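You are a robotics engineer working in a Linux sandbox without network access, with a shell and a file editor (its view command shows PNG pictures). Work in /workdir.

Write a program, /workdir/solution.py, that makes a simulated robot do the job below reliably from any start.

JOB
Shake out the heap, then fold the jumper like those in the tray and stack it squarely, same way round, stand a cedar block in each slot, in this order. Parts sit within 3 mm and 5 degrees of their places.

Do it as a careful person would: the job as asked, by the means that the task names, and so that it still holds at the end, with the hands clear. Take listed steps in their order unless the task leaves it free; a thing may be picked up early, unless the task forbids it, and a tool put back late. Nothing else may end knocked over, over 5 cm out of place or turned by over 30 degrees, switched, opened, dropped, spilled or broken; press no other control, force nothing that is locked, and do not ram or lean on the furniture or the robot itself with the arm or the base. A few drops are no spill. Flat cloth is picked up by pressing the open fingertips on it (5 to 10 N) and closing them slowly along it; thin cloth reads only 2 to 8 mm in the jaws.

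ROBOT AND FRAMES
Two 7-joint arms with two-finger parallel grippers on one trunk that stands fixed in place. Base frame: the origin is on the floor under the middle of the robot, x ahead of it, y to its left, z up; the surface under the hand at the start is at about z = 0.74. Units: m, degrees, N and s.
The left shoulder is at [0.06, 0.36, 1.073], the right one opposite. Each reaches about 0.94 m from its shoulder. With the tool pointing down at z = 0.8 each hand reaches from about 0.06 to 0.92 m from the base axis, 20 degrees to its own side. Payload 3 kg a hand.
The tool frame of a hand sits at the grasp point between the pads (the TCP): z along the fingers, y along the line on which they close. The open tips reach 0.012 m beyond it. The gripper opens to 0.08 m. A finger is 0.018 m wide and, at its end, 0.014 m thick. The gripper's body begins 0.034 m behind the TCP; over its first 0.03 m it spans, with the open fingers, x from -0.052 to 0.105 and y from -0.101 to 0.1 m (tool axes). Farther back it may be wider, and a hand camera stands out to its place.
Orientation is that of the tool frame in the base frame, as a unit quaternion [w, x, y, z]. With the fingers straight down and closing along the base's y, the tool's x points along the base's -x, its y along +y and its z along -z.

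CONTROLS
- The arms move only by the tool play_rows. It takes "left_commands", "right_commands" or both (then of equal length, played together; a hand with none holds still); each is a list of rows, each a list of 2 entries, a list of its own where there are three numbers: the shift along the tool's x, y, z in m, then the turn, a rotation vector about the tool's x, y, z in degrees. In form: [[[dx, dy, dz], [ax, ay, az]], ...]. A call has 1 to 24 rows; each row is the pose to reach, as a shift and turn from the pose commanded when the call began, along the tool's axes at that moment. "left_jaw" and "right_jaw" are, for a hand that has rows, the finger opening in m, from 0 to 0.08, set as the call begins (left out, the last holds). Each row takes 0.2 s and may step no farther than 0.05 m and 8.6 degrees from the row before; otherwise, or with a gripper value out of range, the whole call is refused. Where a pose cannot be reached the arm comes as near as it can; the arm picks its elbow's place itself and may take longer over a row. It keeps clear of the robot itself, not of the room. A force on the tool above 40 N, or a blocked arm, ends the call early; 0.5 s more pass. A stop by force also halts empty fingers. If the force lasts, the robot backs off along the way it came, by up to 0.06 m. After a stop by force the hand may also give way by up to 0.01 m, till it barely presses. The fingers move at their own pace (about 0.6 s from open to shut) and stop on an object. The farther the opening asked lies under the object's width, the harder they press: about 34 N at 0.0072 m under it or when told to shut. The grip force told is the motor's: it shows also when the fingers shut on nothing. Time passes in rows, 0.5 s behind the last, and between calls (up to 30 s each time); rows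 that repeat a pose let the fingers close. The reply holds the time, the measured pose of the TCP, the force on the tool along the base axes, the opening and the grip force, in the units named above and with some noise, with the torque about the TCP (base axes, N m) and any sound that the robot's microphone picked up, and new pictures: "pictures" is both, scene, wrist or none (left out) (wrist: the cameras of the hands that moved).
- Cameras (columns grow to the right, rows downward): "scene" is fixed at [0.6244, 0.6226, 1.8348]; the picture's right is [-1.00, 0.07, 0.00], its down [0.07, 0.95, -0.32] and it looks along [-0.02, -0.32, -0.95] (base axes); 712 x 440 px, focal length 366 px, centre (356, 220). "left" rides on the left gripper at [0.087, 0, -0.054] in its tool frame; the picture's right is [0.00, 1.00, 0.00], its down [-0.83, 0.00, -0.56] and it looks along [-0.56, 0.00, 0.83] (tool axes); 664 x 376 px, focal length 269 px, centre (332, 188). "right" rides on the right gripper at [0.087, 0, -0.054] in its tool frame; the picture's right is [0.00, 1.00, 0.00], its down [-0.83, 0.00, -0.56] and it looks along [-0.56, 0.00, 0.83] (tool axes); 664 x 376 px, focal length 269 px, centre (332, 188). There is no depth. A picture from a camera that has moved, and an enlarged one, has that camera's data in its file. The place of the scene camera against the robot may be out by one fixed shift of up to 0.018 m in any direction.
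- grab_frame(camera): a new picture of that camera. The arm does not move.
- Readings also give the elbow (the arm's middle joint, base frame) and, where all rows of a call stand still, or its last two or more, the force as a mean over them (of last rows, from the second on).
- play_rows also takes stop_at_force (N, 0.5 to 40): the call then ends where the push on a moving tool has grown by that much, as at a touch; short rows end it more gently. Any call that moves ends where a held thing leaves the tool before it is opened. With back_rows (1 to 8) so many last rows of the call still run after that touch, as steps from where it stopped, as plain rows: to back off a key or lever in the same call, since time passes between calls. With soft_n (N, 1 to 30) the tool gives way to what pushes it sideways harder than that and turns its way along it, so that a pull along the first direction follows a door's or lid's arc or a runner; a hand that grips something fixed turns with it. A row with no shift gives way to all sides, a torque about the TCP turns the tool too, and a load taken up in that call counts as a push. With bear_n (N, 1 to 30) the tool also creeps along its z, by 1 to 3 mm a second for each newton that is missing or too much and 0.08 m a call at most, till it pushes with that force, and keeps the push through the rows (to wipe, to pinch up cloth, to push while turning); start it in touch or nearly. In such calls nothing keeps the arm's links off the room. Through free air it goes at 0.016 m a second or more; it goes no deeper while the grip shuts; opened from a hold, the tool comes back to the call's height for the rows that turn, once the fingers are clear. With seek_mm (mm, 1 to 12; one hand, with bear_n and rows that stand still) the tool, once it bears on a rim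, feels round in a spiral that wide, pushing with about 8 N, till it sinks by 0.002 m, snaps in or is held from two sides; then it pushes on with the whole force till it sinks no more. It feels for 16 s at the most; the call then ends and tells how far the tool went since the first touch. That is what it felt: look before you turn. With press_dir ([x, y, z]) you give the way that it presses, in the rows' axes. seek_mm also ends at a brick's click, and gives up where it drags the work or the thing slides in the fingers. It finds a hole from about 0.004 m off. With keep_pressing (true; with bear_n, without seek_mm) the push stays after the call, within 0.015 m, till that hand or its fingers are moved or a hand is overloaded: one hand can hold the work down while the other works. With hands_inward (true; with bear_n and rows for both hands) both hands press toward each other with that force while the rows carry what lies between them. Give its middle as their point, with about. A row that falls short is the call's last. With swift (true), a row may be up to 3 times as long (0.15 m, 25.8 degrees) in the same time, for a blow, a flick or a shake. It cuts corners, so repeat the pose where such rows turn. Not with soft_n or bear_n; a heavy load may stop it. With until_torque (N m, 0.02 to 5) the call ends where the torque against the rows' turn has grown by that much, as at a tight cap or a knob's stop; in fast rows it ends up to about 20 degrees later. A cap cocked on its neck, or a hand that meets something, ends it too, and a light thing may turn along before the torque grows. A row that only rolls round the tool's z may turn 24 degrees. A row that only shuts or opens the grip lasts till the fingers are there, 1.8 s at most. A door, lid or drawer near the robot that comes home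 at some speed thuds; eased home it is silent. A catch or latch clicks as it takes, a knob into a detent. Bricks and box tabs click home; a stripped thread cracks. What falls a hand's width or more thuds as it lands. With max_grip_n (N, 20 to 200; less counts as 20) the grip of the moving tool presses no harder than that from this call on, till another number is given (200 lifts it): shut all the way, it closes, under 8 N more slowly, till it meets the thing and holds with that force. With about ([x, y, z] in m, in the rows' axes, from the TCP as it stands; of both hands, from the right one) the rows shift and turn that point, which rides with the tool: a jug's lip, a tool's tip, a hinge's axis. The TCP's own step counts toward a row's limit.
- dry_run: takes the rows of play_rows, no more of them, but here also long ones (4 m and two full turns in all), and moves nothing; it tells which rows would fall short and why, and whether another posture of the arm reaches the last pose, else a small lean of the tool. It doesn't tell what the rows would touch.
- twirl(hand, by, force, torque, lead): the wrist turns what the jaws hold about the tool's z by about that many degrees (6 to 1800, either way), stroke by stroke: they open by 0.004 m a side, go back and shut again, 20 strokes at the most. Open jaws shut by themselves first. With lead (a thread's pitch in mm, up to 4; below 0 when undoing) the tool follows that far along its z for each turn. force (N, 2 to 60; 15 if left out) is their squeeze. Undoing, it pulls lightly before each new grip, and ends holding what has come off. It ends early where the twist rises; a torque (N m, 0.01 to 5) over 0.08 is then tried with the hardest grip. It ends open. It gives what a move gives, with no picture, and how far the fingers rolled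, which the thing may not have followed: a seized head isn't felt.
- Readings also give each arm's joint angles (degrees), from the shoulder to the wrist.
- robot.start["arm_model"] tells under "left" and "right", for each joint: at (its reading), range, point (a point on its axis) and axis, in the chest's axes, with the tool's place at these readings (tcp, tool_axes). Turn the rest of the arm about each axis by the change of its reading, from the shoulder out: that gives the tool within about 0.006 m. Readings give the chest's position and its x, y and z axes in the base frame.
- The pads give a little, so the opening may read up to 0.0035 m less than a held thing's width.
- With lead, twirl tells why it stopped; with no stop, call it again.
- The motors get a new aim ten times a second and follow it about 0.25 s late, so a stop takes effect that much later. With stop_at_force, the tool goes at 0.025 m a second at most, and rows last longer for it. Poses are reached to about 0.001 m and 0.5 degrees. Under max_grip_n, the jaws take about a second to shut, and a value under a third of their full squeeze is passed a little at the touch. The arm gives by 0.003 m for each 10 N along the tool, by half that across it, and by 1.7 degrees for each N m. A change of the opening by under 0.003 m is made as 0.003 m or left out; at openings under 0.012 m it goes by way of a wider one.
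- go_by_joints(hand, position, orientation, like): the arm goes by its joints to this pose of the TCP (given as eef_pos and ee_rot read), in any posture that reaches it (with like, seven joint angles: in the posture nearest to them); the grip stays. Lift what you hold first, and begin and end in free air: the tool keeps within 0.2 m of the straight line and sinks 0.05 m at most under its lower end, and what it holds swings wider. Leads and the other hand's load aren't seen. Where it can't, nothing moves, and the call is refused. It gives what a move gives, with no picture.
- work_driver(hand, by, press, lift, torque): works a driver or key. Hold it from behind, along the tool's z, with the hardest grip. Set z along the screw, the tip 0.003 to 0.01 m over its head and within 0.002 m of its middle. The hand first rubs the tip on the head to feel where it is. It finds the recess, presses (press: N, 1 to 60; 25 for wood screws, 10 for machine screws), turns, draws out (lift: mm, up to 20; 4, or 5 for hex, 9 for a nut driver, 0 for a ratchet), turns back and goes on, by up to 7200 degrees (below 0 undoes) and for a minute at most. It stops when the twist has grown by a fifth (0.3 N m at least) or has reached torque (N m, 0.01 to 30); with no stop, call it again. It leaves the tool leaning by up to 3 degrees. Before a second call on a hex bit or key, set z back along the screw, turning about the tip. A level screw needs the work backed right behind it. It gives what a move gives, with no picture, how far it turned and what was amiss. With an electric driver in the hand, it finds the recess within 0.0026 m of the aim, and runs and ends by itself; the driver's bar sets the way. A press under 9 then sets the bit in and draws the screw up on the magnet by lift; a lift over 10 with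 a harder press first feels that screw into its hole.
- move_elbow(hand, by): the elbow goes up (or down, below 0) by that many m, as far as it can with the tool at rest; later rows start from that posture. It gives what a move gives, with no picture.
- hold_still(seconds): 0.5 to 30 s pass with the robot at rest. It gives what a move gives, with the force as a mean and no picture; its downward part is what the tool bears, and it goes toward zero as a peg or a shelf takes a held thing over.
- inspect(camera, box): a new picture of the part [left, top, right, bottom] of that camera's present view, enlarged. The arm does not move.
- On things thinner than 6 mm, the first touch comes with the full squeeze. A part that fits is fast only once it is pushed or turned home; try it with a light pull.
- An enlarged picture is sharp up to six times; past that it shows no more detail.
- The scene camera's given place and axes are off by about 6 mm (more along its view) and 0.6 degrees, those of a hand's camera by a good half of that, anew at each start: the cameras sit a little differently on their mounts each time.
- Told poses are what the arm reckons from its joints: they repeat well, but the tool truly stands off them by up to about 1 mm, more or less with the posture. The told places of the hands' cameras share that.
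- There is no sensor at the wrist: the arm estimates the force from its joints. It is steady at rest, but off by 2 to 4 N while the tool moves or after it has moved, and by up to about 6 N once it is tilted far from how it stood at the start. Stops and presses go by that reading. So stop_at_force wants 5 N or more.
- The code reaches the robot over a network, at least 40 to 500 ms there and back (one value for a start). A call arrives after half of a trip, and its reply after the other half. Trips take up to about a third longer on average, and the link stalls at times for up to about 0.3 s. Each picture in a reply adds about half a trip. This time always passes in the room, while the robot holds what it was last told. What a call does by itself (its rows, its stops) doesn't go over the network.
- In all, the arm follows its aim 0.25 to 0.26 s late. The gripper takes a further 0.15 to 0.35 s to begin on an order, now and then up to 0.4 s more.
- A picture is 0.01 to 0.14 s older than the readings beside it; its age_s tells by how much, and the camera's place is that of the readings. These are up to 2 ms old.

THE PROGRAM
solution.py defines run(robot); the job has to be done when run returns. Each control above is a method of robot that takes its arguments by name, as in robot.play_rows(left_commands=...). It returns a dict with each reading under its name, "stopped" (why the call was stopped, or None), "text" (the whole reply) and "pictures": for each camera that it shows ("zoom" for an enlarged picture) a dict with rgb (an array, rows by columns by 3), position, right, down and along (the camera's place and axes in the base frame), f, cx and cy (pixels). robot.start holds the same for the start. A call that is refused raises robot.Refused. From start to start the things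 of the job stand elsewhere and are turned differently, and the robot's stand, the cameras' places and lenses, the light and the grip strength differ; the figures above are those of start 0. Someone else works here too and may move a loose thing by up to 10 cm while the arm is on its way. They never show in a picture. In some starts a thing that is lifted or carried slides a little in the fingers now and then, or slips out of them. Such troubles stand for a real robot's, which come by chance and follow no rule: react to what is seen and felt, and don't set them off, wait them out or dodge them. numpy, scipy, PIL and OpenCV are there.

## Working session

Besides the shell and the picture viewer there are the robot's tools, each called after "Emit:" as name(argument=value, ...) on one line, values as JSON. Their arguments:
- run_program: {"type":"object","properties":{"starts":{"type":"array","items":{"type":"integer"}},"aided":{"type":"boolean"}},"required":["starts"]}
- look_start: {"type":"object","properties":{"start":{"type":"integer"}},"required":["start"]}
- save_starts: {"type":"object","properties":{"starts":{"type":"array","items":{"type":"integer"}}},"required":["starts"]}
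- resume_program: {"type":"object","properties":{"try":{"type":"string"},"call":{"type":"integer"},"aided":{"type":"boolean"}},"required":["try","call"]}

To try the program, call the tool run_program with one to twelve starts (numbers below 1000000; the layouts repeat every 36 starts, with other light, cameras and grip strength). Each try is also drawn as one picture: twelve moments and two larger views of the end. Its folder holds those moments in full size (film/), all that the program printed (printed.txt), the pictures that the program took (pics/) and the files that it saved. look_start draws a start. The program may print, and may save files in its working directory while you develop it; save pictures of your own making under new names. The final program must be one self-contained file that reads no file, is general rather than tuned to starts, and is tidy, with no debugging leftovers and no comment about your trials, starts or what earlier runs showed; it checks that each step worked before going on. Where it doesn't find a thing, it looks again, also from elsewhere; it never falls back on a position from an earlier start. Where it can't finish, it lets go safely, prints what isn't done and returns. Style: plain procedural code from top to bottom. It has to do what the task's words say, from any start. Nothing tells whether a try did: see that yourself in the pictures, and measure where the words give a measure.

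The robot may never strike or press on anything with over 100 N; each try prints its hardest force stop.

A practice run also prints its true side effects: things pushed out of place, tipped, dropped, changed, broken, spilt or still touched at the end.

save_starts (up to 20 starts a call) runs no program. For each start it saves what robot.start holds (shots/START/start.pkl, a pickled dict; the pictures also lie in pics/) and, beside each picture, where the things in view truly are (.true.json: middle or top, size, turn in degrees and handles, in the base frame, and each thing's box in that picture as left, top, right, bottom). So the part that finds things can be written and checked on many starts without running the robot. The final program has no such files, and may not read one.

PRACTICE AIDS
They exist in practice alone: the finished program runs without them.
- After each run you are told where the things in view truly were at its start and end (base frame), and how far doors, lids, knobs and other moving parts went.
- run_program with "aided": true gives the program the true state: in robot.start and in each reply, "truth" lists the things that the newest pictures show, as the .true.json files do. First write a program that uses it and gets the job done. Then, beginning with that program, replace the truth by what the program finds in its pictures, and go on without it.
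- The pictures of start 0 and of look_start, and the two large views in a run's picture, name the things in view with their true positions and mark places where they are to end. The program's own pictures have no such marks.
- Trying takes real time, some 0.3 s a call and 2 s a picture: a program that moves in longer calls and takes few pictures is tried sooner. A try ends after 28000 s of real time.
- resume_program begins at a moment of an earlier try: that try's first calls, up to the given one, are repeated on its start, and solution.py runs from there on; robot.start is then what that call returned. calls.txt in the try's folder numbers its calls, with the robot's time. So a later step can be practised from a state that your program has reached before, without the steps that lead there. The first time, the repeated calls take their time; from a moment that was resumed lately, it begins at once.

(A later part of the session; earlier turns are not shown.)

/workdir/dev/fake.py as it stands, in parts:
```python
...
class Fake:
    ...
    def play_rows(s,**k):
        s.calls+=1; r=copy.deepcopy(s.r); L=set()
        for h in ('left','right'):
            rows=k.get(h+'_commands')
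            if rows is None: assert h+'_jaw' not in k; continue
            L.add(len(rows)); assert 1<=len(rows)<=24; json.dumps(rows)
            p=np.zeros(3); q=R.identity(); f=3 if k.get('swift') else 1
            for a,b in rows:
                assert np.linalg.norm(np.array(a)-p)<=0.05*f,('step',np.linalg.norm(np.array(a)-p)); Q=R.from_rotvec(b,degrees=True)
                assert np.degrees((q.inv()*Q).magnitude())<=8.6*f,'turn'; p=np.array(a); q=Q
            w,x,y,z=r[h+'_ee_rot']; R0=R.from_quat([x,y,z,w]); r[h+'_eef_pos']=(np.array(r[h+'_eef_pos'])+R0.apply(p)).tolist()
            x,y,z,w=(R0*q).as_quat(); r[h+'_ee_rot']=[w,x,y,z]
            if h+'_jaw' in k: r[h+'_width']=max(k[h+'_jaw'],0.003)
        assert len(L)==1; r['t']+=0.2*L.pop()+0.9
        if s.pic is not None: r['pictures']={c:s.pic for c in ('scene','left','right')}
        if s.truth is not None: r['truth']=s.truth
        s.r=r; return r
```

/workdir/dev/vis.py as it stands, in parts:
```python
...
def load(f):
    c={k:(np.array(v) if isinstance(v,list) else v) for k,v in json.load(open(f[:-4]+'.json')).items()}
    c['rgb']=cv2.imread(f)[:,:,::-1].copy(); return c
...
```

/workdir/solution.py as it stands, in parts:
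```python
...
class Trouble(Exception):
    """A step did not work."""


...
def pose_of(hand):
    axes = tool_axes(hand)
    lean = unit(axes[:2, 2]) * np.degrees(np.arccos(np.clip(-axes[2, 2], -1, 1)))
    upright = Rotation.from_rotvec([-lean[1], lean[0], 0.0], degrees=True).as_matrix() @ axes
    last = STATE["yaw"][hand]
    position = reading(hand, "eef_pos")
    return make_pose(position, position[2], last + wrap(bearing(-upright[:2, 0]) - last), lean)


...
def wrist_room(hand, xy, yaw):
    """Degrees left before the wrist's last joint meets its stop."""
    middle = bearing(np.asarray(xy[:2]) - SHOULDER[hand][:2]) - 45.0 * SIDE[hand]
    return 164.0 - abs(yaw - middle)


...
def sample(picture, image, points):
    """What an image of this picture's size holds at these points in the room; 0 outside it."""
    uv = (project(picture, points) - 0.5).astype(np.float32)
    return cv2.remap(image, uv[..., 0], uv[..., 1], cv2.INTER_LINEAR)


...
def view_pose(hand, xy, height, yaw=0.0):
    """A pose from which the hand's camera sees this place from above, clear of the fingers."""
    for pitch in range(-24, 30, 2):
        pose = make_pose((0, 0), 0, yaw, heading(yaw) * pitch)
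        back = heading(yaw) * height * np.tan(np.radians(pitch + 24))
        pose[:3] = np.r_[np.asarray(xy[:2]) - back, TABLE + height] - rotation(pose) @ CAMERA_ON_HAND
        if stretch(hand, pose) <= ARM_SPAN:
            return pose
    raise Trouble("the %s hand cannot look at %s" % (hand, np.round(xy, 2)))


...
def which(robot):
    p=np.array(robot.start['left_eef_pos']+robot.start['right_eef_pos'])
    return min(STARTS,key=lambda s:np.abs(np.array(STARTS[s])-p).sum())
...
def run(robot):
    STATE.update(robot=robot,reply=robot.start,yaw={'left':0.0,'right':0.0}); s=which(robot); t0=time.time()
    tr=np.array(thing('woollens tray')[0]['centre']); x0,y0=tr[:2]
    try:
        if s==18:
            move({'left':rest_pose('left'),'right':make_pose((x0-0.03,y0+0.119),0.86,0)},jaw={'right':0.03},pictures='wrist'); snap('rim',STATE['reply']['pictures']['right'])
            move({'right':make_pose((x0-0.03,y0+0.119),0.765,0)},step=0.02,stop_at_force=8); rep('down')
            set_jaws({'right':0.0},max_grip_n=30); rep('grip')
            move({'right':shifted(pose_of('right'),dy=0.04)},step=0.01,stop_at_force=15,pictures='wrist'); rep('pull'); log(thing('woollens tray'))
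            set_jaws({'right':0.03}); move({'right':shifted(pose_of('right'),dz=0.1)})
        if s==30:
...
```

View /workdir/view/a.png

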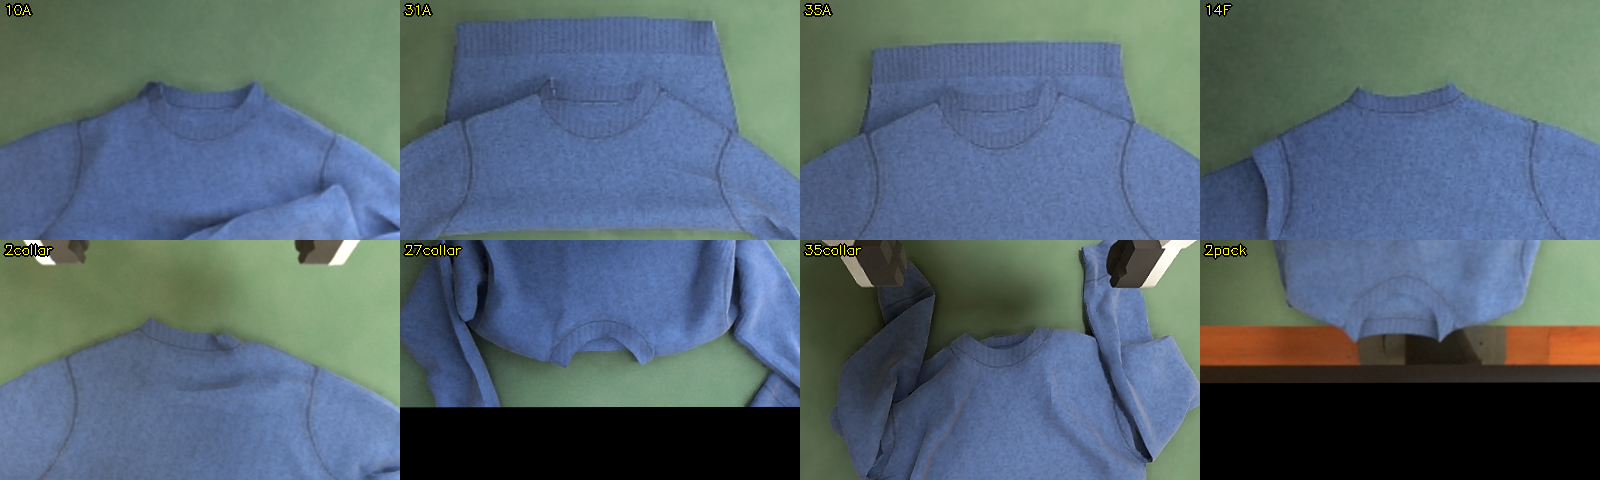

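```bash
cd /workdir; f=$(grep -l forearm runs/006_*/log.txt); echo $f; grep -B5 -A2 "forearm" $f | cut -c1-280; d=$(dirname $f); ls $d/film | head -20; python3 - <<'E'
import pickle
d=pickle.load(open('/workdir/shots/0/start.pkl','rb'))
import json
print(json.dumps(d['arm_model'])[:2600])
E
```

```text
runs/006_start31/log.txt
 157.7 open None l:[0.3291, 0.5597, 1.1006] F[1.1, 0.4, 0.0] w0.0799 r:[0.1854, 0.0745, 0.7636] F[-0.9, 1.0, 0.1] w0.0245
 162.8 view sleeve None l:[0.377, 0.1073, 1.1074] F[-0.2, -1.2, -1.1] w0.0799 r:[0.3285, -0.561, 1.0991] F[-1.0, 0.5, 1.1] w0.0245
 162.8 truth [[0.254, 0.277, 0.742], [0.216, 0.055, 0.697], [0.368, 0.005, 0.751], [0.424, 0.226, 0.756]] [0.47, 0.087, 0.747] 0.44 0.784
 170.3 bear None l:[0.4658, 0.1759, 0.7622] F[-0.1, 0.1, 6.3] w0.0401 r:[0.4671, 0.0455, 0.7605] F[-0.3, 0.1, 0.9] w0.0394
 173.4 shut None l:[0.4666, 0.1764, 0.7621] F[0.3, -0.7, 7.8] w0.0071 r:[0.4677, 0.0454, 0.7585] F[-0.8, 2.5, 7.4] w0.0
 174.9 half stopped in row 1 (right hand): the arm was blocked (forearm on the other arm); the commanded pose is now the measured one l:[0.4647, 0.1755, 0.7629] F[1.5, -1.5, 3.8] w0.0068 r:[0.4731, 0.0407, 0.7601] F[-1.4, 1.5, 1.4] w0.0
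 176.4 open None l:[0.465, 0.1764, 0.7622] F[2.0, -0.5, 3.6] w0.0299 r:[0.4733, 0.0404, 0.7597] F[-0.7, -0.5, 1.8] w0.0299
 181.8 view pack None l:[0.2926, 0.1064, 1.0044] F[-1.0, -0.5, 0.7] w0.0796 r:[0.3314, -0.5604, 1.0994] F[1.3, 0.8, -0.6] w0.0299
00_0s.png
01_18s.png
02_33s.png
03_48s.png
04_66s.png
05_85s.png
06_96s.png
07_118s.png
08_139s.png
09_167s.png
10_189s.png
11_213s.png
{"left": {"at": [-2.57, -14.04, 0.03, 131.19, 0.0, 62.87, -2.54], "range": [[-164.0, 164.0], [-99.0, 99.0], [-164.0, 164.0], [6.0, 174.0], [-164.0, 164.0], [-33.0, 179.0], [-209.0, 119.0]], "point": [[0.06, 0.36, 0.0], [0.06, 0.36, 0.0], [-0.0166, 0.3566, 0.3066], [0.0634, 0.3601, 0.3266], [0.4423, 0.3769, 0.2247], [0.4423, 0.3769, 0.2247], [0.5302, 0.3808, 0.1177]], "axis": [[0.0, 0.0, -1.0], [-0.0449, 0.999, 0.0], [0.2423, 0.0109, -0.9701], [-0.0443, 0.999, 0.0001], [-0.8889, -0.0395, 0.4564], [-0.0443, 0.999, 0.0001], [0.0005, -0.0001, 1.0]], "slides": [false, false, false, false, false, false, false], "tcp": [0.5302, 0.3808, 0.0177], "tool_axes": [[-1.0, 0.0, 0.0005], [0.0, 1.0, 0.0001], [-0.0005, 0.0001, -1.0]]}, "right": {"at": [22.61, 3.23, 4.81, 122.85, -0.35, 54.07, 27.59], "range": [[-164.0, 164.0], [-99.0, 99.0], [-164.0, 164.0], [6.0, 174.0], [-164.0, 164.0], [-33.0, 179.0], [-209.0, 119.0]], "point": [[0.06, -0.36, 0.0], [0.06, -0.36, 0.0], [0.0764, -0.3532, 0.3155], [0.1495, -0.3152, 0.3109], [0.4678, -0.1493, 0.1515], [0.4678, -0.1493, 0.1515], [0.5456, -0.1086, 0.0443]], "axis": [[0.0, 0.0, 1.0], [-0.3845, 0.9231, 0.0], [0.052, 0.0216, 0.9984], [-0.4604, 0.8877, 0.0047], [0.7163, 0.3746, -0.5887], [-0.4636, 0.8861, -0.0002], [-0.0019, -0.0012, -1.0]], "slides": [false, false, false, false, false, false, false], "tcp": [0.5454, -0.1087, -0.0557], "tool_axes": [[-1.0, -0.0005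, 0.0019], [-0.0005, 1.0, -0.0012], [-0.0019, -0.0012, -1.0]]}}
```

```bash
cd /workdir; cat > src/core.py <<'E'
import cv2
import numpy as np
from scipy import ndimage
from scipy.optimize import least_squares, minimize
from scipy.spatial.transform import Rotation

HANDS = ("left", "right")
SIDE = {"left": 1.0, "right": -1.0}
OTHER = {"left": "right", "right": "left"}
SHOULDER = {"left": np.array([0.06, 0.36, 1.073]), "right": np.array([0.06, -0.36, 1.073])}
ARM_SPAN = (0.235, 0.697)               # shoulder to wrist: nearly folded, nearly straight
TABLE = 0.74
TOUCH = TABLE + 0.012                   # the TCP with the fingertips on the table
CAMERA_ON_HAND = np.array([0.087, 0.0, -0.054])
HAND_BODY = np.array([[x, y, -0.034] for x in (-0.052, 0.105) for y in (-0.05, 0.05)])
FINGERS_DOWN = Rotation.from_matrix(np.diag([-1.0, 1.0, -1.0]))

STATE = {}                              # the robot, its last reply and what has been measured


class Trouble(Exception):
    """A step did not work."""


# ---------------------------------------------------------------- poses
# A pose is [x, y, z, yaw, lean x, lean y]. Yaw is the way the hand's camera faces; the jaws
# close across it. The lean points where the fingers point, its length is the tilt in degrees.

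def unit(v):
    v = np.asarray(v, float)
    return v / np.maximum(np.linalg.norm(v, axis=-1, keepdims=True), 1e-9)


def heading(degrees):
    return np.array([np.cos(np.radians(degrees)), np.sin(np.radians(degrees))])


def bearing(v):
    return float(np.degrees(np.arctan2(v[1], v[0])))


def across(v):
    return np.array([-v[1], v[0]])


def wrap(angle, period=360.0):
    return (angle + period / 2) % period - period / 2


def make_pose(xy, z, yaw=0.0, lean=(0.0, 0.0)):
    return np.array([xy[0], xy[1], z, yaw, lean[0], lean[1]], float)


def shifted(pose, dx=0.0, dy=0.0, dz=0.0):
    return pose + np.array([dx, dy, dz, 0.0, 0.0, 0.0])


def at_height(pose, z):
    return shifted(pose, dz=z - pose[2])


def rotation(poses):
    yaw, x, y = np.asarray(poses)[..., 3:].T
    lean = Rotation.from_rotvec(np.array([y, -x, 0 * x]).T, degrees=True)
    return lean * Rotation.from_rotvec(np.array([0 * x, 0 * x, yaw]).T, degrees=True) * FINGERS_DOWN


def reading(hand, name):
    return np.array(STATE["reply"][hand + "_" + name], float)


def tool_turn(hand):
    return Rotation.from_quat(np.roll(reading(hand, "ee_rot"), -1))


def pose_of(hand):
    axes = tool_turn(hand).as_matrix()
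    lean = unit(axes[:2, 2]) * np.degrees(np.arccos(np.clip(-axes[2, 2], -1, 1)))
    upright = Rotation.from_rotvec([-lean[1], lean[0], 0.0], degrees=True).as_matrix() @ axes
    last = STATE["yaw"][hand]
    position = reading(hand, "eef_pos")
    return make_pose(position, position[2], last + wrap(bearing(-upright[:2, 0]) - last), lean)


def stretch(hand, poses):
    """How far the wrist is from the shoulder with the tool at these poses."""
    tilt = np.radians(np.linalg.norm(poses[..., 4:], axis=-1, keepdims=True))
    fingers = np.concatenate([unit(poses[..., 4:]) * np.sin(tilt), -np.cos(tilt)], -1)
    flange = poses[..., :3] - 0.207 * fingers - SHOULDER[hand]
    along = (flange * fingers).sum(-1)
    return np.hypot(along, np.linalg.norm(flange - along[..., None] * fingers, axis=-1) - 0.088)


def overreach(hand, poses):
    """How far these poses lie outside of what the arm can reach."""
    span = stretch(hand, np.asarray(poses))
    return np.maximum(np.maximum(span - ARM_SPAN[1], ARM_SPAN[0] - span), 0.0)


def within_reach(hand, poses, way=None):
    """The poses, leaned out or in (or along a given way) as far as the arm needs."""
    flat = np.atleast_2d(poses)
    outward = unit(flat[:, :2] - SHOULDER[hand][:2])
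    way = outward if way is None else unit(way) * np.sign(outward @ way + 1e-9)[:, None]
    way = way * np.where(stretch(hand, flat) < ARM_SPAN[0], -1.0, 1.0)[:, None]
    tilts = np.arange(0.0, 80.0, 0.5)
    tried = np.repeat(flat[:, None], len(tilts), 1)
    tried[..., 4:] += way[:, None] * tilts[:, None]
    best = np.argmin(overreach(hand, tried) + 1e-4 * tilts, axis=1)
    return tried[np.arange(len(flat)), best].reshape(np.shape(poses))


def body_height(pose):
    """The height of the lowest corner of the gripper's body."""
    return pose[2] + rotation(pose).apply(HAND_BODY)[:, 2].min()


def wrist_room(hand, xy, yaw):
    """Degrees left before the wrist's last joint meets its stop."""
    middle = bearing(np.asarray(xy[:2]) - SHOULDER[hand][:2]) - 45.0 * SIDE[hand]
    return 164.0 - abs(yaw - middle)


def jaw_yaws(hand, xy, closing, near=0.0):
    """The yaws at which the jaws close along this line, the nearest to a preferred yaw first."""
    options = [wrap(bearing(closing) - 90.0, 180.0) + 180.0 * k for k in (-1, 0, 1)]
    return sorted((y for y in options if wrist_room(hand, xy, y) > 20), key=lambda y: abs(y - near))


# ---------------------------------------------------------------- moving

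def take(reply):
    STATE["reply"] = reply
    return reply


def play(paths, jaw=None, **options):
    """One call: a list of poses for each hand, one a row; None keeps the hand where it is."""
    for hand, path in paths.items():
        origin, back = reading(hand, "eef_pos"), tool_turn(hand).inv()
        options[hand + "_commands"] = [
            [[0.0] * 3, [0.0] * 3] if pose is None else
            [back.apply(pose[:3] - origin).tolist(),
             (back * rotation(pose)).as_rotvec(degrees=True).tolist()] for pose in path]
        if jaw and hand in jaw:
            options[hand + "_jaw"] = float(jaw[hand])
    reply = take(STATE["robot"].play_rows(**options))
    for hand in paths:
        STATE["yaw"][hand] = unwound_yaw(hand)
    trace(paths, options)  # dev
    return reply


def unwound_yaw(hand):
    """The hand's yaw, counted on the turn that the wrist is on."""
    STATE["yaw"][hand] = bearing(reading(hand, "eef_pos") - SHOULDER[hand]) - 45.0 * SIDE[hand]
    return pose_of(hand)[3]


def between(poses, places):
    return np.stack([np.interp(places, np.arange(len(poses)), column) for column in poses.T], -1)


def plan(goals, step):
    """Evenly paced rows through each hand's poses, and for each row how many it has passed."""
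    legs = max(len(poses) for poses in goals.values())
    fine = np.linspace(0, legs, 30 * legs + 1)
    ways = {hand: within_reach(hand, between(np.array([pose_of(hand)] + list(poses)), fine))
            for hand, poses in goals.items()}
    cost = np.full(len(fine) - 1, 1e-6)
    for hand, way in ways.items():
        way[0] = pose_of(hand)
        turns = rotation(way)
        cost = np.maximum(cost, np.linalg.norm(np.diff(way[:, :3], axis=0), axis=1) / step)
        cost = np.maximum(cost, np.degrees((turns[:-1].inv() * turns[1:]).magnitude()) / 7.6)
    total = np.r_[0.0, np.cumsum(cost)]
    marks = np.linspace(0, total[-1], int(np.ceil(total[-1])) + 1)[1:]
    places = np.interp(marks, total, np.arange(len(total)))
    return {hand: between(way, places) for hand, way in ways.items()}, (places / 30).astype(int)


def arrived(hand, pose):
    turn = np.degrees((tool_turn(hand).inv() * rotation(pose)).magnitude())
    return np.linalg.norm(reading(hand, "eef_pos") - pose[:3]) < 0.007 and turn < 4.0


def move(goals, step=0.045, hold=0, jaw=None, **options):
    """Takes each hand through its poses, in step with the other; a stop ends the move."""
    goals = {hand: list(np.atleast_2d(poses)) for hand, poses in goals.items()}
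    setbacks = 0
    while True:
        paths, passed = plan(goals, step)
        last = len(passed) + hold <= 24
        count = len(passed) if last else min(24, (len(passed) + 1) // 2)
        part = {h: list(path[:count]) + [path[-1]] * (hold * last) for h, path in paths.items()}
        asked = {name: value for name, value in options.items() if last or name != "pictures"}
        reply = play(part, jaw, **asked)
        if reply["stopped"]:
            return reply
        if all(arrived(hand, path[-1]) for hand, path in part.items()):
            if last:
                return reply
            done = passed[count - 1]
        else:
            setbacks += 1
            if setbacks > 3:
                raise Trouble("an arm cannot follow its way")
            gaps = sum(np.linalg.norm(paths[h][:count, :3] - pose_of(h)[:3], axis=1) for h in paths)
            done = passed[np.argmin(gaps)]
        goals = {hand: poses[min(done, len(poses) - 1):] for hand, poses in goals.items()}


def set_jaws(jaw, rows=1, **options):
    return play({hand: [None] * rows for hand in jaw}, jaw, **options)


def arc(start, end, rise, count=10):
    """Poses on a bow from start to end."""
    angles = np.pi * np.arange(1, count + 1) / count
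    shares = 0.5 * angles / np.pi + 0.25 * (1 - np.cos(angles))
    return [shifted(start + (end - start) * s, dz=rise * np.sin(a)) for s, a in zip(shares, angles)]


def rest_pose(hand):
    return make_pose((0.40, STATE["middle"] + 0.5 * SIDE[hand]), 1.1)


# ---------------------------------------------------------------- looking

def project(picture, points):
    d = np.asarray(points, float) - picture["position"]
    depth = np.maximum(d @ picture["along"], 1e-3)
    return np.stack([picture["cx"] + picture["f"] * (d @ picture["right"]) / depth,
                     picture["cy"] + picture["f"] * (d @ picture["down"]) / depth], -1)


def sample(picture, image, points):
    """What an image of this picture's size holds at these points in the room; 0 outside it."""
    uv = (project(picture, points) - 0.5).astype(np.float32)
    return cv2.remap(image, uv[..., 0], uv[..., 1], cv2.INTER_LINEAR)


def grid(centre, half, z, cell):
    xs = centre[0] + np.arange(-half[0], half[0], cell)
    ys = centre[1] + np.arange(-half[1], half[1], cell)
    x, y = np.meshgrid(xs, ys, indexing="ij")
    return np.stack([x, y, np.full_like(x, z)], -1)


def blueness(rgb):
    r, g, b = np.moveaxis(np.log(cv2.GaussianBlur(rgb.astype(np.float32), (0, 0), 0.8) + 3.0), -1, 0)
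    return np.minimum(b - g, 0.5 * (b - r))


def view_pose(hand, xy, height, yaw=0.0):
    """A pose from which the hand's camera sees this place from above, clear of the fingers."""
    poses = []
    for pitch in range(-24, 40, 2):
        pose = make_pose((0, 0), 0, yaw, heading(yaw) * pitch)
        back = heading(yaw) * height * np.tan(np.radians(pitch + 24))
        pose[:3] = np.r_[np.asarray(xy[:2]) - back, TABLE + height] - rotation(pose).apply(CAMERA_ON_HAND)
        poses.append(pose)
    return poses[np.argmin(overreach(hand, poses))]
E
cat > dev/exp_common.py <<'E'
import time, json, pickle
STARTS=__STARTS__
def fmt(x):
    if isinstance(x,np.ndarray): return str(np.round(x,4).tolist())
    if isinstance(x,(float,np.floating)): return '%.4f'%x
    if isinstance(x,dict): return '{'+', '.join('%s: %s'%(k,fmt(v)) for k,v in x.items())+'}'
    if isinstance(x,(list,tuple)): return '['+', '.join(fmt(v) for v in x)+']'
    return str(x)
def log(*a):
    with open('log.txt','a') as f: f.write('%6.1f %s\n'%(STATE['reply']['t'],' '.join(fmt(x) for x in a)))
def which(robot):
    p=np.array(robot.start['left_eef_pos']+robot.start['right_eef_pos'])
    return min(STARTS,key=lambda s:np.abs(np.array(STARTS[s])-p).sum())
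def thing(name,r=None): return [t for t in (r or STATE['reply']).get('truth',[]) if t['name']==name]
def trace(paths,options):
    r=STATE['reply']; STATE['calls']=STATE.get('calls',0)+1
    short=[l for l in r['text'].split('\n') if 'out of reach' in l or 'sound' in l]
    import sys; f=sys._getframe(2); names=[]
    while f and len(names)<3: names.append(f.f_code.co_name); f=f.f_back
    with open('trace.txt','a') as o:
        o.write('%3d %6.1f %s n%d %s'%(STATE['calls'],r['t'],'<'.join(names),len(next(iter(paths.values()))),{k:v for k,v in options.items() if 'commands' not in k}))
        for h in paths: o.write(' | %s %s F%s w%.4f q%s'%(h[0],np.round(pose_of(h),3).tolist()[:3]+np.round(pose_of(h)[3:]).astype(int).tolist(),r[h+'_ft_force'],r[h+'_width'],np.round(r[h+'_joint angles']).astype(int).tolist()))
        o.write(' %s %s\n'%('STOP '+r['stopped'][:110] if r['stopped'] else '','SHORT %s'%short if short else ''))
def rep(tag):
    r=STATE['reply']; log(tag,r['stopped'],*[f"{h[0]}:{r[h+'_eef_pos']} F{r[h+'_ft_force']} w{r[h+'_width']}" for h in HANDS])
def snap(tag,pic,**more):
    k=STATE['snap']=STATE.get('snap',0)+1
    pickle.dump(dict(more,tag=tag,pic=pic,truth=STATE['reply'].get('truth'),t=STATE['reply']['t']),open('snap%03d_%s.pkl'%(k,tag),'wb'))
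E
cat > dev/exp5.py <<'E'
TRAY=__TRAYS__
def run(robot):
    STATE.update(robot=robot,reply=robot.start,yaw={'left':0.0,'right':0.0}); s=which(robot); t0=time.time()
    x0,y0=TRAY[s]; yc=float(np.clip(0,y0+0.44,y0+0.52)); STATE['middle']=yc; xa=max(0.52-0.4*max(yc-0.18,0),x0+0.02)
    Z=TOUCH+0.012+(0.075 if y0+0.6<yc+0.12 else 0)
    def pair(x,z,w,lean,y=yc): return {h:make_pose((x,y+SIDE[h]*w),z,-90*SIDE[h],(0,-SIDE[h]*lean)) for h in HANDS}
    def seq(*L): return {h:[l[h] for l in L] for h in HANDS}
    for w,lean in ((0.075,12),(0.07,20),(0.07,5)):
        try:
            log('try',w,lean)
            move({h:rest_pose(h) for h in HANDS},jaw={h:0.03 for h in HANDS})
            move(seq(pair(xa-0.107,0.92,w+0.06,lean),pair(xa-0.107,Z+0.04,w,lean),pair(xa-0.107,Z,w,lean)))
            a=pair(xa-0.107,Z,w,lean); b=pair(xa+0.19,Z+0.02,w,lean)
            move({h:arc(a[h],b[h],0.12) for h in HANDS})
            move(seq(pair(xa+0.045,0.85,w,lean),pair(xa+0.045,Z+0.01,w,lean)))
            yt=max(y0,-0.46)
            move(seq(pair(xa+0.15,1.05,w,lean),pair(x0+0.05,1.05,w,lean,yt)))
            move(seq(pair(x0+0.05,1.0,w,lean,yt),pair(x0-0.11,0.84,w,lean,yt)))
            move(seq(pair(x0-0.11,0.95,w+0.03,lean,yt)))
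        except Trouble as e: log('trouble',e)
E
cat > dev/build.py <<'E'
import sys,pickle,json,re
ST={};TR={}
for s in range(36):
    d=pickle.load(open(f'/workdir/shots/{s}/start.pkl','rb')); ST[s]=d['left_eef_pos']+d['right_eef_pos']
    T={t['name']:t for c in ['scene','left','right'] for t in json.load(open(f'/workdir/shots/{s}/pics/000_{c}.true.json'))['things']}
    if 'woollens tray' in T: TR[s]=T['woollens tray']['centre'][:2]
    elif 'cedar block board' in T: c=T['cedar block board']['centre']; TR[s]=[round(c[0]-0.26,3),round(c[1]-0.01,3)]
final='--final' in sys.argv
t=''.join(open(f).read().rstrip()+'\n\n\n' for f in sys.argv[1:] if not f.startswith('--')).replace('__STARTS__',repr(ST)).replace('__TRAYS__',repr(TR))
if final: t=''.join(l for l in t.splitlines(True) if not l.rstrip().endswith('# dev'))
open('/workdir/solution.py','w').write(t.rstrip()+'\n'); compile(t,'s','exec')
E
python3 dev/build.py src/core.py dev/exp_common.py dev/exp5.py; grep ^TRAY solution.py; sed -i "s/r\['t'\]+=0.2/r['text']=''; r['stopped']=None; r['t']+=0.2/" dev/fake.py; cd tmp; rm -f trace.txt log.txt; python3 - <<'E'
import sys,time; sys.path.insert(0,'../dev'); from fake import Fake
exec(open('../solution.py').read())
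t=time.time(); run(Fake(0)); print(time.time()-t)
E
cut -c1-250 trace.txt | head -12; cat log.txt
```

```text
TRAY={0: [0.432, -0.06], 1: [0.482, -0.41], 2: [0.432, -0.46], 3: [0.432, -0.36], 4: [0.482, -0.41], 5: [0.432, -0.36], 6: [0.432, -0.46], 7: [0.482, -0.41], 8: [0.432, -0.46], 9: [0.432, -0.36], 10: [0.432, -0.36], 12: [0.432, -0.31], 13: [0.532, -0.36], 14: [0.432, -0.46], 15: [0.432, -0.26], 16: [0.432, -0.46], 17: [0.482, -0.31], 18: [0.432, -0.56], 19: [0.482, -0.31], 20: [0.382, -0.46], 21: [0.382, -0.71], 23: [0.482, -0.36], 24: [0.482, -0.31], 25: [0.432, -0.31], 26: [0.432, -0.26], 27: [0.482, -0.41], 28: [0.382, -0.51], 29: [0.432, -0.36], 30: [0.432, -0.56], 31: [0.432, -0.41], 32: [0.432, -0.31], 33: [0.432, -0.26], 34: [0.432, -0.16], 35: [0.482, -0.41]}
0.25186657905578613
  1    3.3 move<run<<module> n12 {'left_jaw': 0.03, 'right_jaw': 0.03} | l [0.4, 0.88, 1.1, 0, 0, 0] F[0.0, 0.0, 0.0] w0.0300 q[-3, -14, 0, 131, 0, 63, -2] | r [0.4, -0.12, 1.1, 0, 0, 0] F[0.0, 0.0, 0.0] w0.0300 q[23, 3, 5, 123, 0, 54, 28]  
  2    7.4 move<run<<module> n16 {} | l [0.345, 0.455, 0.764, -90, 0, -12] F[0.0, 0.0, 0.0] w0.0300 q[-3, -14, 0, 131, 0, 63, -2] | r [0.345, 0.305, 0.764, 90, 0, 12] F[0.0, 0.0, 0.0] w0.0300 q[23, 3, 5, 123, 0, 54, 28]  
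  3   10.9 move<run<<module> n13 {} | l [0.642, 0.455, 0.784, -90, 0, -12] F[0.0, 0.0, 0.0] w0.0300 q[-3, -14, 0, 131, 0, 63, -2] | r [0.642, 0.305, 0.784, 90, 26, 42] F[0.0, 0.0, 0.0] w0.0300 q[23, 3, 5, 123, 0, 54, 28]  
  4   13.4 move<run<<module> n8 {} | l [0.497, 0.455, 0.774, -90, 0, -12] F[0.0, 0.0, 0.0] w0.0300 q[-3, -14, 0, 131, 0, 63, -2] | r [0.497, 0.305, 0.774, 90, 0, 12] F[0.0, 0.0, 0.0] w0.0300 q[23, 3, 5, 123, 0, 54, 28]  
  5   17.9 move<run<<module> n18 {} | l [0.482, 0.015, 1.05, -90, 0, -12] F[0.0, 0.0, 0.0] w0.0300 q[-3, -14, 0, 131, 0, 63, -2] | r [0.482, -0.135, 1.05, 90, 0, 12] F[0.0, 0.0, 0.0] w0.0300 q[23, 3, 5, 123, 0, 54, 28]  
  6   20.2 move<run<<module> n7 {} | l [0.322, 0.015, 0.84, -90, 0, -12] F[0.0, 0.0, 0.0] w0.0300 q[-3, -14, 0, 131, 0, 63, -2] | r [0.322, -0.135, 0.84, 90, 0, 12] F[0.0, 0.0, 0.0] w0.0300 q[23, 3, 5, 123, 0, 54, 28]  
  7   21.7 move<run<<module> n3 {} | l [0.322, 0.045, 0.95, -90, 0, -12] F[0.0, 0.0, 0.0] w0.0300 q[-3, -14, 0, 131, 0, 63, -2] | r [0.322, -0.165, 0.95, 90, -2, 11] F[0.0, 0.0, 0.0] w0.0300 q[23, 3, 5, 123, 0, 54, 28]  
  8   26.4 move<run<<module> n19 {'left_jaw': 0.03, 'right_jaw': 0.03} | l [0.4, 0.88, 1.1, 0, 0, 0] F[0.0, 0.0, 0.0] w0.0300 q[-3, -14, 0, 131, 0, 63, -2] | r [0.4, -0.12, 1.1, 0, 0, 0] F[0.0, 0.0, 0.0] w0.0300 q[23, 3, 5, 123, 0, 54, 28]  
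  9   30.5 move<run<<module> n16 {} | l [0.345, 0.45, 0.764, -90, 0, -20] F[0.0, 0.0, 0.0] w0.0300 q[-3, -14, 0, 131, 0, 63, -2] | r [0.345, 0.31, 0.764, 90, 0, 20] F[0.0, 0.0, 0.0] w0.0300 q[23, 3, 5, 123, 0, 54, 28]  
 10   33.8 move<run<<module> n12 {} | l [0.642, 0.45, 0.784, -90, 0, -20] F[0.0, 0.0, 0.0] w0.0300 q[-3, -14, 0, 131, 0, 63, -2] | r [0.642, 0.31, 0.784, 90, 23, 46] F[0.0, 0.0, 0.0] w0.0300 q[23, 3, 5, 123, 0, 54, 28]  
 11   36.1 move<run<<module> n7 {} | l [0.497, 0.45, 0.774, -90, 0, -20] F[0.0, 0.0, 0.0] w0.0300 q[-3, -14, 0, 131, 0, 63, -2] | r [0.497, 0.31, 0.774, 90, 0, 20] F[0.0, 0.0, 0.0] w0.0300 q[23, 3, 5, 123, 0, 54, 28]  
 12   40.6 move<run<<module> n18 {} | l [0.482, 0.01, 1.05, -90, 0, -20] F[0.0, 0.0, 0.0] w0.0300 q[-3, -14, 0, 131, 0, 63, -2] | r [0.482, -0.13, 1.05, 90, 0, 20] F[0.0, 0.0, 0.0] w0.0300 q[23, 3, 5, 123, 0, 54, 28]  
   0.0 try 0.0750 12
  21.7 try 0.0700 20
  44.4 try 0.0700 5
```

Emit:
run_program(starts=[2,4,13,12,15,34], aided=true)

```text
start 2: the program ran to its end; ended at 68 s after 23 calls; force stops 0; side effects: none; picture: runs/008_start2/film.png
truly, at the start (base frame, m): blue jumper middle [0.747, 0.297, 0.766], its own corners (two of the hem, then the upper outer ends) [[0.776, 0.209, 0.742], [0.639, 0.366, 0.744], [0.723, 0.345, 0.744], [0.797, 0.319, 0.741]], the middle of its top edge [0.696, 0.261, 0.742], 19% lying open; cedar block middle [0.677, -0.438, 0.773], turned 142.0 degrees; cedar block middle [0.723, -0.419, 0.773], turned -92.0 degrees; cedar block middle [0.657, -0.485, 0.773], turned -92.0 degrees; cedar block middle [0.721, -0.487, 0.773], turned -92.0 degrees; folded jumper middle [0.406, -0.458, 0.786], turned -89.0 degrees; woollens tray middle [0.432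, -0.46, 0.755], turned -90.0 degrees; folded jumper middle [0.403, -0.459, 0.761], turned -91.0 degrees; cedar block board middle [0.69, -0.452, 0.746], turned -92.0 degrees
truly, at the end (base frame, m): blue jumper middle [0.747, 0.297, 0.766], its own corners (two of the hem, then the upper outer ends) [[0.776, 0.209, 0.742], [0.639, 0.366, 0.744], [0.723, 0.345, 0.744], [0.797, 0.319, 0.741]], the middle of its top edge [0.696, 0.261, 0.742], 19% lying open; cedar block middle [0.677, -0.438, 0.773], turned 142.0 degrees; cedar block middle [0.723, -0.419, 0.773], turned -92.0 degrees; cedar block middle [0.657, -0.485, 0.773], turned -92.0 degrees; cedar block middle [0.721, -0.487, 0.773], turned -92.0 degrees; folded jumper middle [0.406, -0.458, 0.786], turned -89.0 degrees; folded jumper middle [0.403, -0.459, 0.761], turned -91.0 degrees; woollens tray middle [0.432, -0.46, 0.755], turned -90.0 degrees; cedar block board middle [0.69, -0.452, 0.746], turned -92.0 degrees

start 4: the program ran to its end; ended at 71 s after 23 calls; force stops 0; side effects: none; picture: runs/008_start4/film.png
truly, at the start (base frame, m): blue jumper middle [0.776, 0.318, 0.766], its own corners (two of the hem, then the upper outer ends) [[0.793, 0.227, 0.742], [0.678, 0.401, 0.744], [0.759, 0.369, 0.744], [0.828, 0.333, 0.741]], the middle of its top edge [0.72, 0.289, 0.742], 18% lying open; cedar block middle [0.705, -0.368, 0.773], turned -81.0 degrees; cedar block middle [0.768, -0.359, 0.773], turned -81.0 degrees; cedar block middle [0.715, -0.436, 0.773], turned -81.0 degrees; cedar block middle [0.778, -0.426, 0.773], turned -81.0 degrees; folded jumper middle [0.456, -0.408, 0.786], turned -89.0 degrees; folded jumper middle [0.453, -0.409, 0.761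], turned -91.0 degrees; woollens tray middle [0.482, -0.41, 0.755], turned -90.0 degrees; cedar block board middle [0.742, -0.397, 0.746], turned -81.0 degrees
truly, at the end (base frame, m): blue jumper middle [0.776, 0.318, 0.766], its own corners (two of the hem, then the upper outer ends) [[0.793, 0.227, 0.742], [0.678, 0.401, 0.744], [0.759, 0.369, 0.744], [0.828, 0.333, 0.741]], the middle of its top edge [0.72, 0.289, 0.742], 18% lying open; cedar block middle [0.705, -0.368, 0.773], turned -81.0 degrees; cedar block middle [0.768, -0.359, 0.773], turned -81.0 degrees; cedar block middle [0.715, -0.436, 0.773], turned -81.0 degrees; cedar block middle [0.778, -0.426, 0.773], turned -81.0 degrees; folded jumper middle [0.456, -0.408, 0.786], turned -89.0 degrees; folded jumper middle [0.453, -0.409, 0.761], turned -91.0 degrees; woollens tray middle [0.482, -0.41, 0.755], turned -90.0 degrees; cedar block board middle [0.742, -0.397, 0.746], turned -81.0 degrees

start 13: the program ran to its end; ended at 71 s after 22 calls; force stops 0; side effects: none; picture: runs/008_start13/film.png
truly, at the start (base frame, m): blue jumper middle [0.782, 0.411, 0.766], its own corners (two of the hem, then the upper outer ends) [[0.764, 0.32, 0.742], [0.723, 0.525, 0.744], [0.786, 0.464, 0.744], [0.837, 0.405, 0.741]], the middle of its top edge [0.72, 0.405, 0.742], 19% lying open; cedar block middle [0.76, -0.316, 0.773], turned -90.0 degrees; cedar block middle [0.824, -0.316, 0.773], turned -90.0 degrees; cedar block middle [0.76, -0.384, 0.773], turned -90.0 degrees; cedar block middle [0.824, -0.384, 0.773], turned -90.0 degrees; folded jumper middle [0.506, -0.358, 0.786], turned -89.0 degrees; folded jumper middle [0.503, -0.359, 0.761], turned -91.0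 degrees; woollens tray middle [0.532, -0.36, 0.755], turned -90.0 degrees; cedar block board middle [0.792, -0.35, 0.746], turned -90.0 degrees
truly, at the end (base frame, m): blue jumper middle [0.782, 0.411, 0.766], its own corners (two of the hem, then the upper outer ends) [[0.764, 0.32, 0.742], [0.723, 0.525, 0.744], [0.786, 0.464, 0.744], [0.837, 0.405, 0.741]], the middle of its top edge [0.72, 0.405, 0.742], 19% lying open; cedar block middle [0.76, -0.316, 0.773], turned -90.0 degrees; cedar block middle [0.824, -0.316, 0.773], turned -90.0 degrees; cedar block middle [0.76, -0.384, 0.773], turned -90.0 degrees; cedar block middle [0.824, -0.384, 0.773], turned -90.0 degrees; folded jumper middle [0.506, -0.358, 0.786], turned -89.0 degrees; woollens tray middle [0.532, -0.36, 0.755], turned -90.0 degrees; folded jumper middle [0.503, -0.359, 0.761], turned -91.0 degrees; cedar block board middle [0.792, -0.35, 0.746], turned -90.0 degrees

start 12: the program ran to its end; ended at 71 s after 23 calls; force stops 0; side effects: none; picture: runs/008_start12/film.png
truly, at the start (base frame, m): blue jumper middle [0.765, 0.439, 0.766], its own corners (two of the hem, then the upper outer ends) [[0.76, 0.346, 0.742], [0.691, 0.544, 0.744], [0.762, 0.492, 0.744], [0.82, 0.441, 0.741]], the middle of its top edge [0.705, 0.425, 0.742], 19% lying open; cedar block middle [0.66, -0.266, 0.773], turned -90.0 degrees; cedar block middle [0.72, -0.295, 0.773], turned 75.0 degrees; cedar block middle [0.66, -0.334, 0.773], turned -90.0 degrees; cedar block middle [0.703, -0.348, 0.773], turned 13.0 degrees; cedar block board middle [0.692, -0.3, 0.746], turned -90.0 degrees; folded jumper middle [0.406, -0.308, 0.786], turned -89.0 degrees; woollens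 tray middle [0.432, -0.31, 0.755], turned -90.0 degrees; folded jumper middle [0.403, -0.309, 0.761], turned -91.0 degrees
truly, at the end (base frame, m): blue jumper middle [0.765, 0.439, 0.766], its own corners (two of the hem, then the upper outer ends) [[0.76, 0.346, 0.742], [0.691, 0.544, 0.744], [0.762, 0.492, 0.744], [0.82, 0.441, 0.741]], the middle of its top edge [0.705, 0.425, 0.742], 19% lying open; cedar block middle [0.66, -0.266, 0.773], turned -90.0 degrees; cedar block middle [0.72, -0.295, 0.773], turned 75.0 degrees; cedar block middle [0.66, -0.334, 0.773], turned -90.0 degrees; cedar block middle [0.703, -0.348, 0.773], turned 13.0 degrees; folded jumper middle [0.406, -0.308, 0.786], turned -89.0 degrees; woollens tray middle [0.432, -0.31, 0.755], turned -90.0 degrees; folded jumper middle [0.403, -0.309, 0.761], turned -91.0 degrees; cedar block board middle [0.692, -0.3, 0.746], turned -90.0 degrees

start 15: the program ran to its end; ended at 67 s after 23 calls; force stops 0; side effects: none; picture: runs/008_start15/film.png
truly, at the start (base frame, m): blue jumper middle [0.781, 0.499, 0.766], its own corners (two of the hem, then the upper outer ends) [[0.804, 0.409, 0.742], [0.678, 0.576, 0.744], [0.761, 0.549, 0.744], [0.832, 0.517, 0.741]], the middle of its top edge [0.728, 0.467, 0.742], 18% lying open; cedar block middle [0.66, -0.216, 0.773], turned -90.0 degrees; cedar block middle [0.724, -0.216, 0.773], turned -90.0 degrees; cedar block middle [0.663, -0.275, 0.773], turned -117.0 degrees; cedar block middle [0.725, -0.268, 0.773], turned 22.0 degrees; cedar block board middle [0.692, -0.25, 0.746], turned -90.0 degrees; folded jumper middle [0.406, -0.258, 0.786], turned -89.0 degrees; woollens tray middle [0.432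, -0.26, 0.755], turned -90.0 degrees; folded jumper middle [0.403, -0.259, 0.761], turned -91.0 degrees; towel middle [0.761, -0.612, 0.76], its own corners [[0.815, -0.698, 0.741], [0.81, -0.6, 0.741], [0.722, -0.545, 0.741], [0.694, -0.616, 0.741]], 17% lying open
truly, at the end (base frame, m): blue jumper middle [0.781, 0.499, 0.766], its own corners (two of the hem, then the upper outer ends) [[0.804, 0.409, 0.742], [0.678, 0.576, 0.744], [0.761, 0.549, 0.744], [0.832, 0.517, 0.741]], the middle of its top edge [0.728, 0.467, 0.742], 18% lying open; cedar block middle [0.66, -0.216, 0.773], turned -90.0 degrees; cedar block middle [0.724, -0.216, 0.773], turned -90.0 degrees; cedar block middle [0.663, -0.275, 0.773], turned -117.0 degrees; cedar block middle [0.725, -0.268, 0.773], turned 22.0 degrees; folded jumper middle [0.406, -0.258, 0.786], turned -89.0 degrees; folded jumper middle [0.403, -0.259, 0.761], turned -91.0 degrees; woollens tray middle [0.432, -0.26, 0.755], turned -90.0 degrees; cedar block board middle [0.692, -0.25, 0.746], turned -90.0 degrees

start 34: the program ran to its end; ended at 73 s after 23 calls; force stops 0; side effects: none; picture: runs/008_start34/film.png
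truly, at the start (base frame, m): blue jumper middle [0.794, 0.602, 0.766], its own corners (two of the hem, then the upper outer ends) [[0.795, 0.509, 0.742], [0.713, 0.701, 0.744], [0.787, 0.655, 0.744], [0.848, 0.607, 0.741]], the middle of its top edge [0.735, 0.583, 0.742], 19% lying open; cedar block middle [0.66, -0.116, 0.773], turned -90.0 degrees; cedar block middle [0.724, -0.116, 0.773], turned -90.0 degrees; cedar block middle [0.682, -0.18, 0.773], turned -116.0 degrees; cedar block middle [0.724, -0.184, 0.773], turned -90.0 degrees; cedar block board middle [0.692, -0.15, 0.746], turned -90.0 degrees; woollens tray middle [0.432, -0.16, 0.755], turned -90.0 degrees; folded jumper middle [0.406, -0.158, 0.786], turned -89.0 degrees; folded jumper middle [0.403, -0.159, 0.761], turned -91.0 degrees; towel middle [0.761, -0.512, 0.76], its own corners [[0.815, -0.598, 0.741], [0.81, -0.5, 0.741], [0.722, -0.445, 0.741], [0.694, -0.516, 0.741]], 17% lying open
truly, at the end (base frame, m): blue jumper middle [0.794, 0.602, 0.766], its own corners (two of the hem, then the upper outer ends) [[0.795, 0.509, 0.742], [0.713, 0.701, 0.744], [0.787, 0.655, 0.744], [0.848, 0.607, 0.741]], the middle of its top edge [0.735, 0.583, 0.742], 19% lying open; cedar block middle [0.66, -0.116, 0.773], turned -90.0 degrees; cedar block middle [0.724, -0.116, 0.773], turned -90.0 degrees; cedar block middle [0.682, -0.18, 0.773], turned -116.0 degrees; cedar block middle [0.724, -0.184, 0.773], turned -90.0 degrees; folded jumper middle [0.406, -0.158, 0.786], turned -89.0 degrees; folded jumper middle [0.403, -0.159, 0.761], turned -91.0 degrees; woollens tray middle [0.432, -0.16, 0.755], turned -90.0 degrees; cedar block board middle [0.692, -0.15, 0.746], turned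 -90.0 degrees
```

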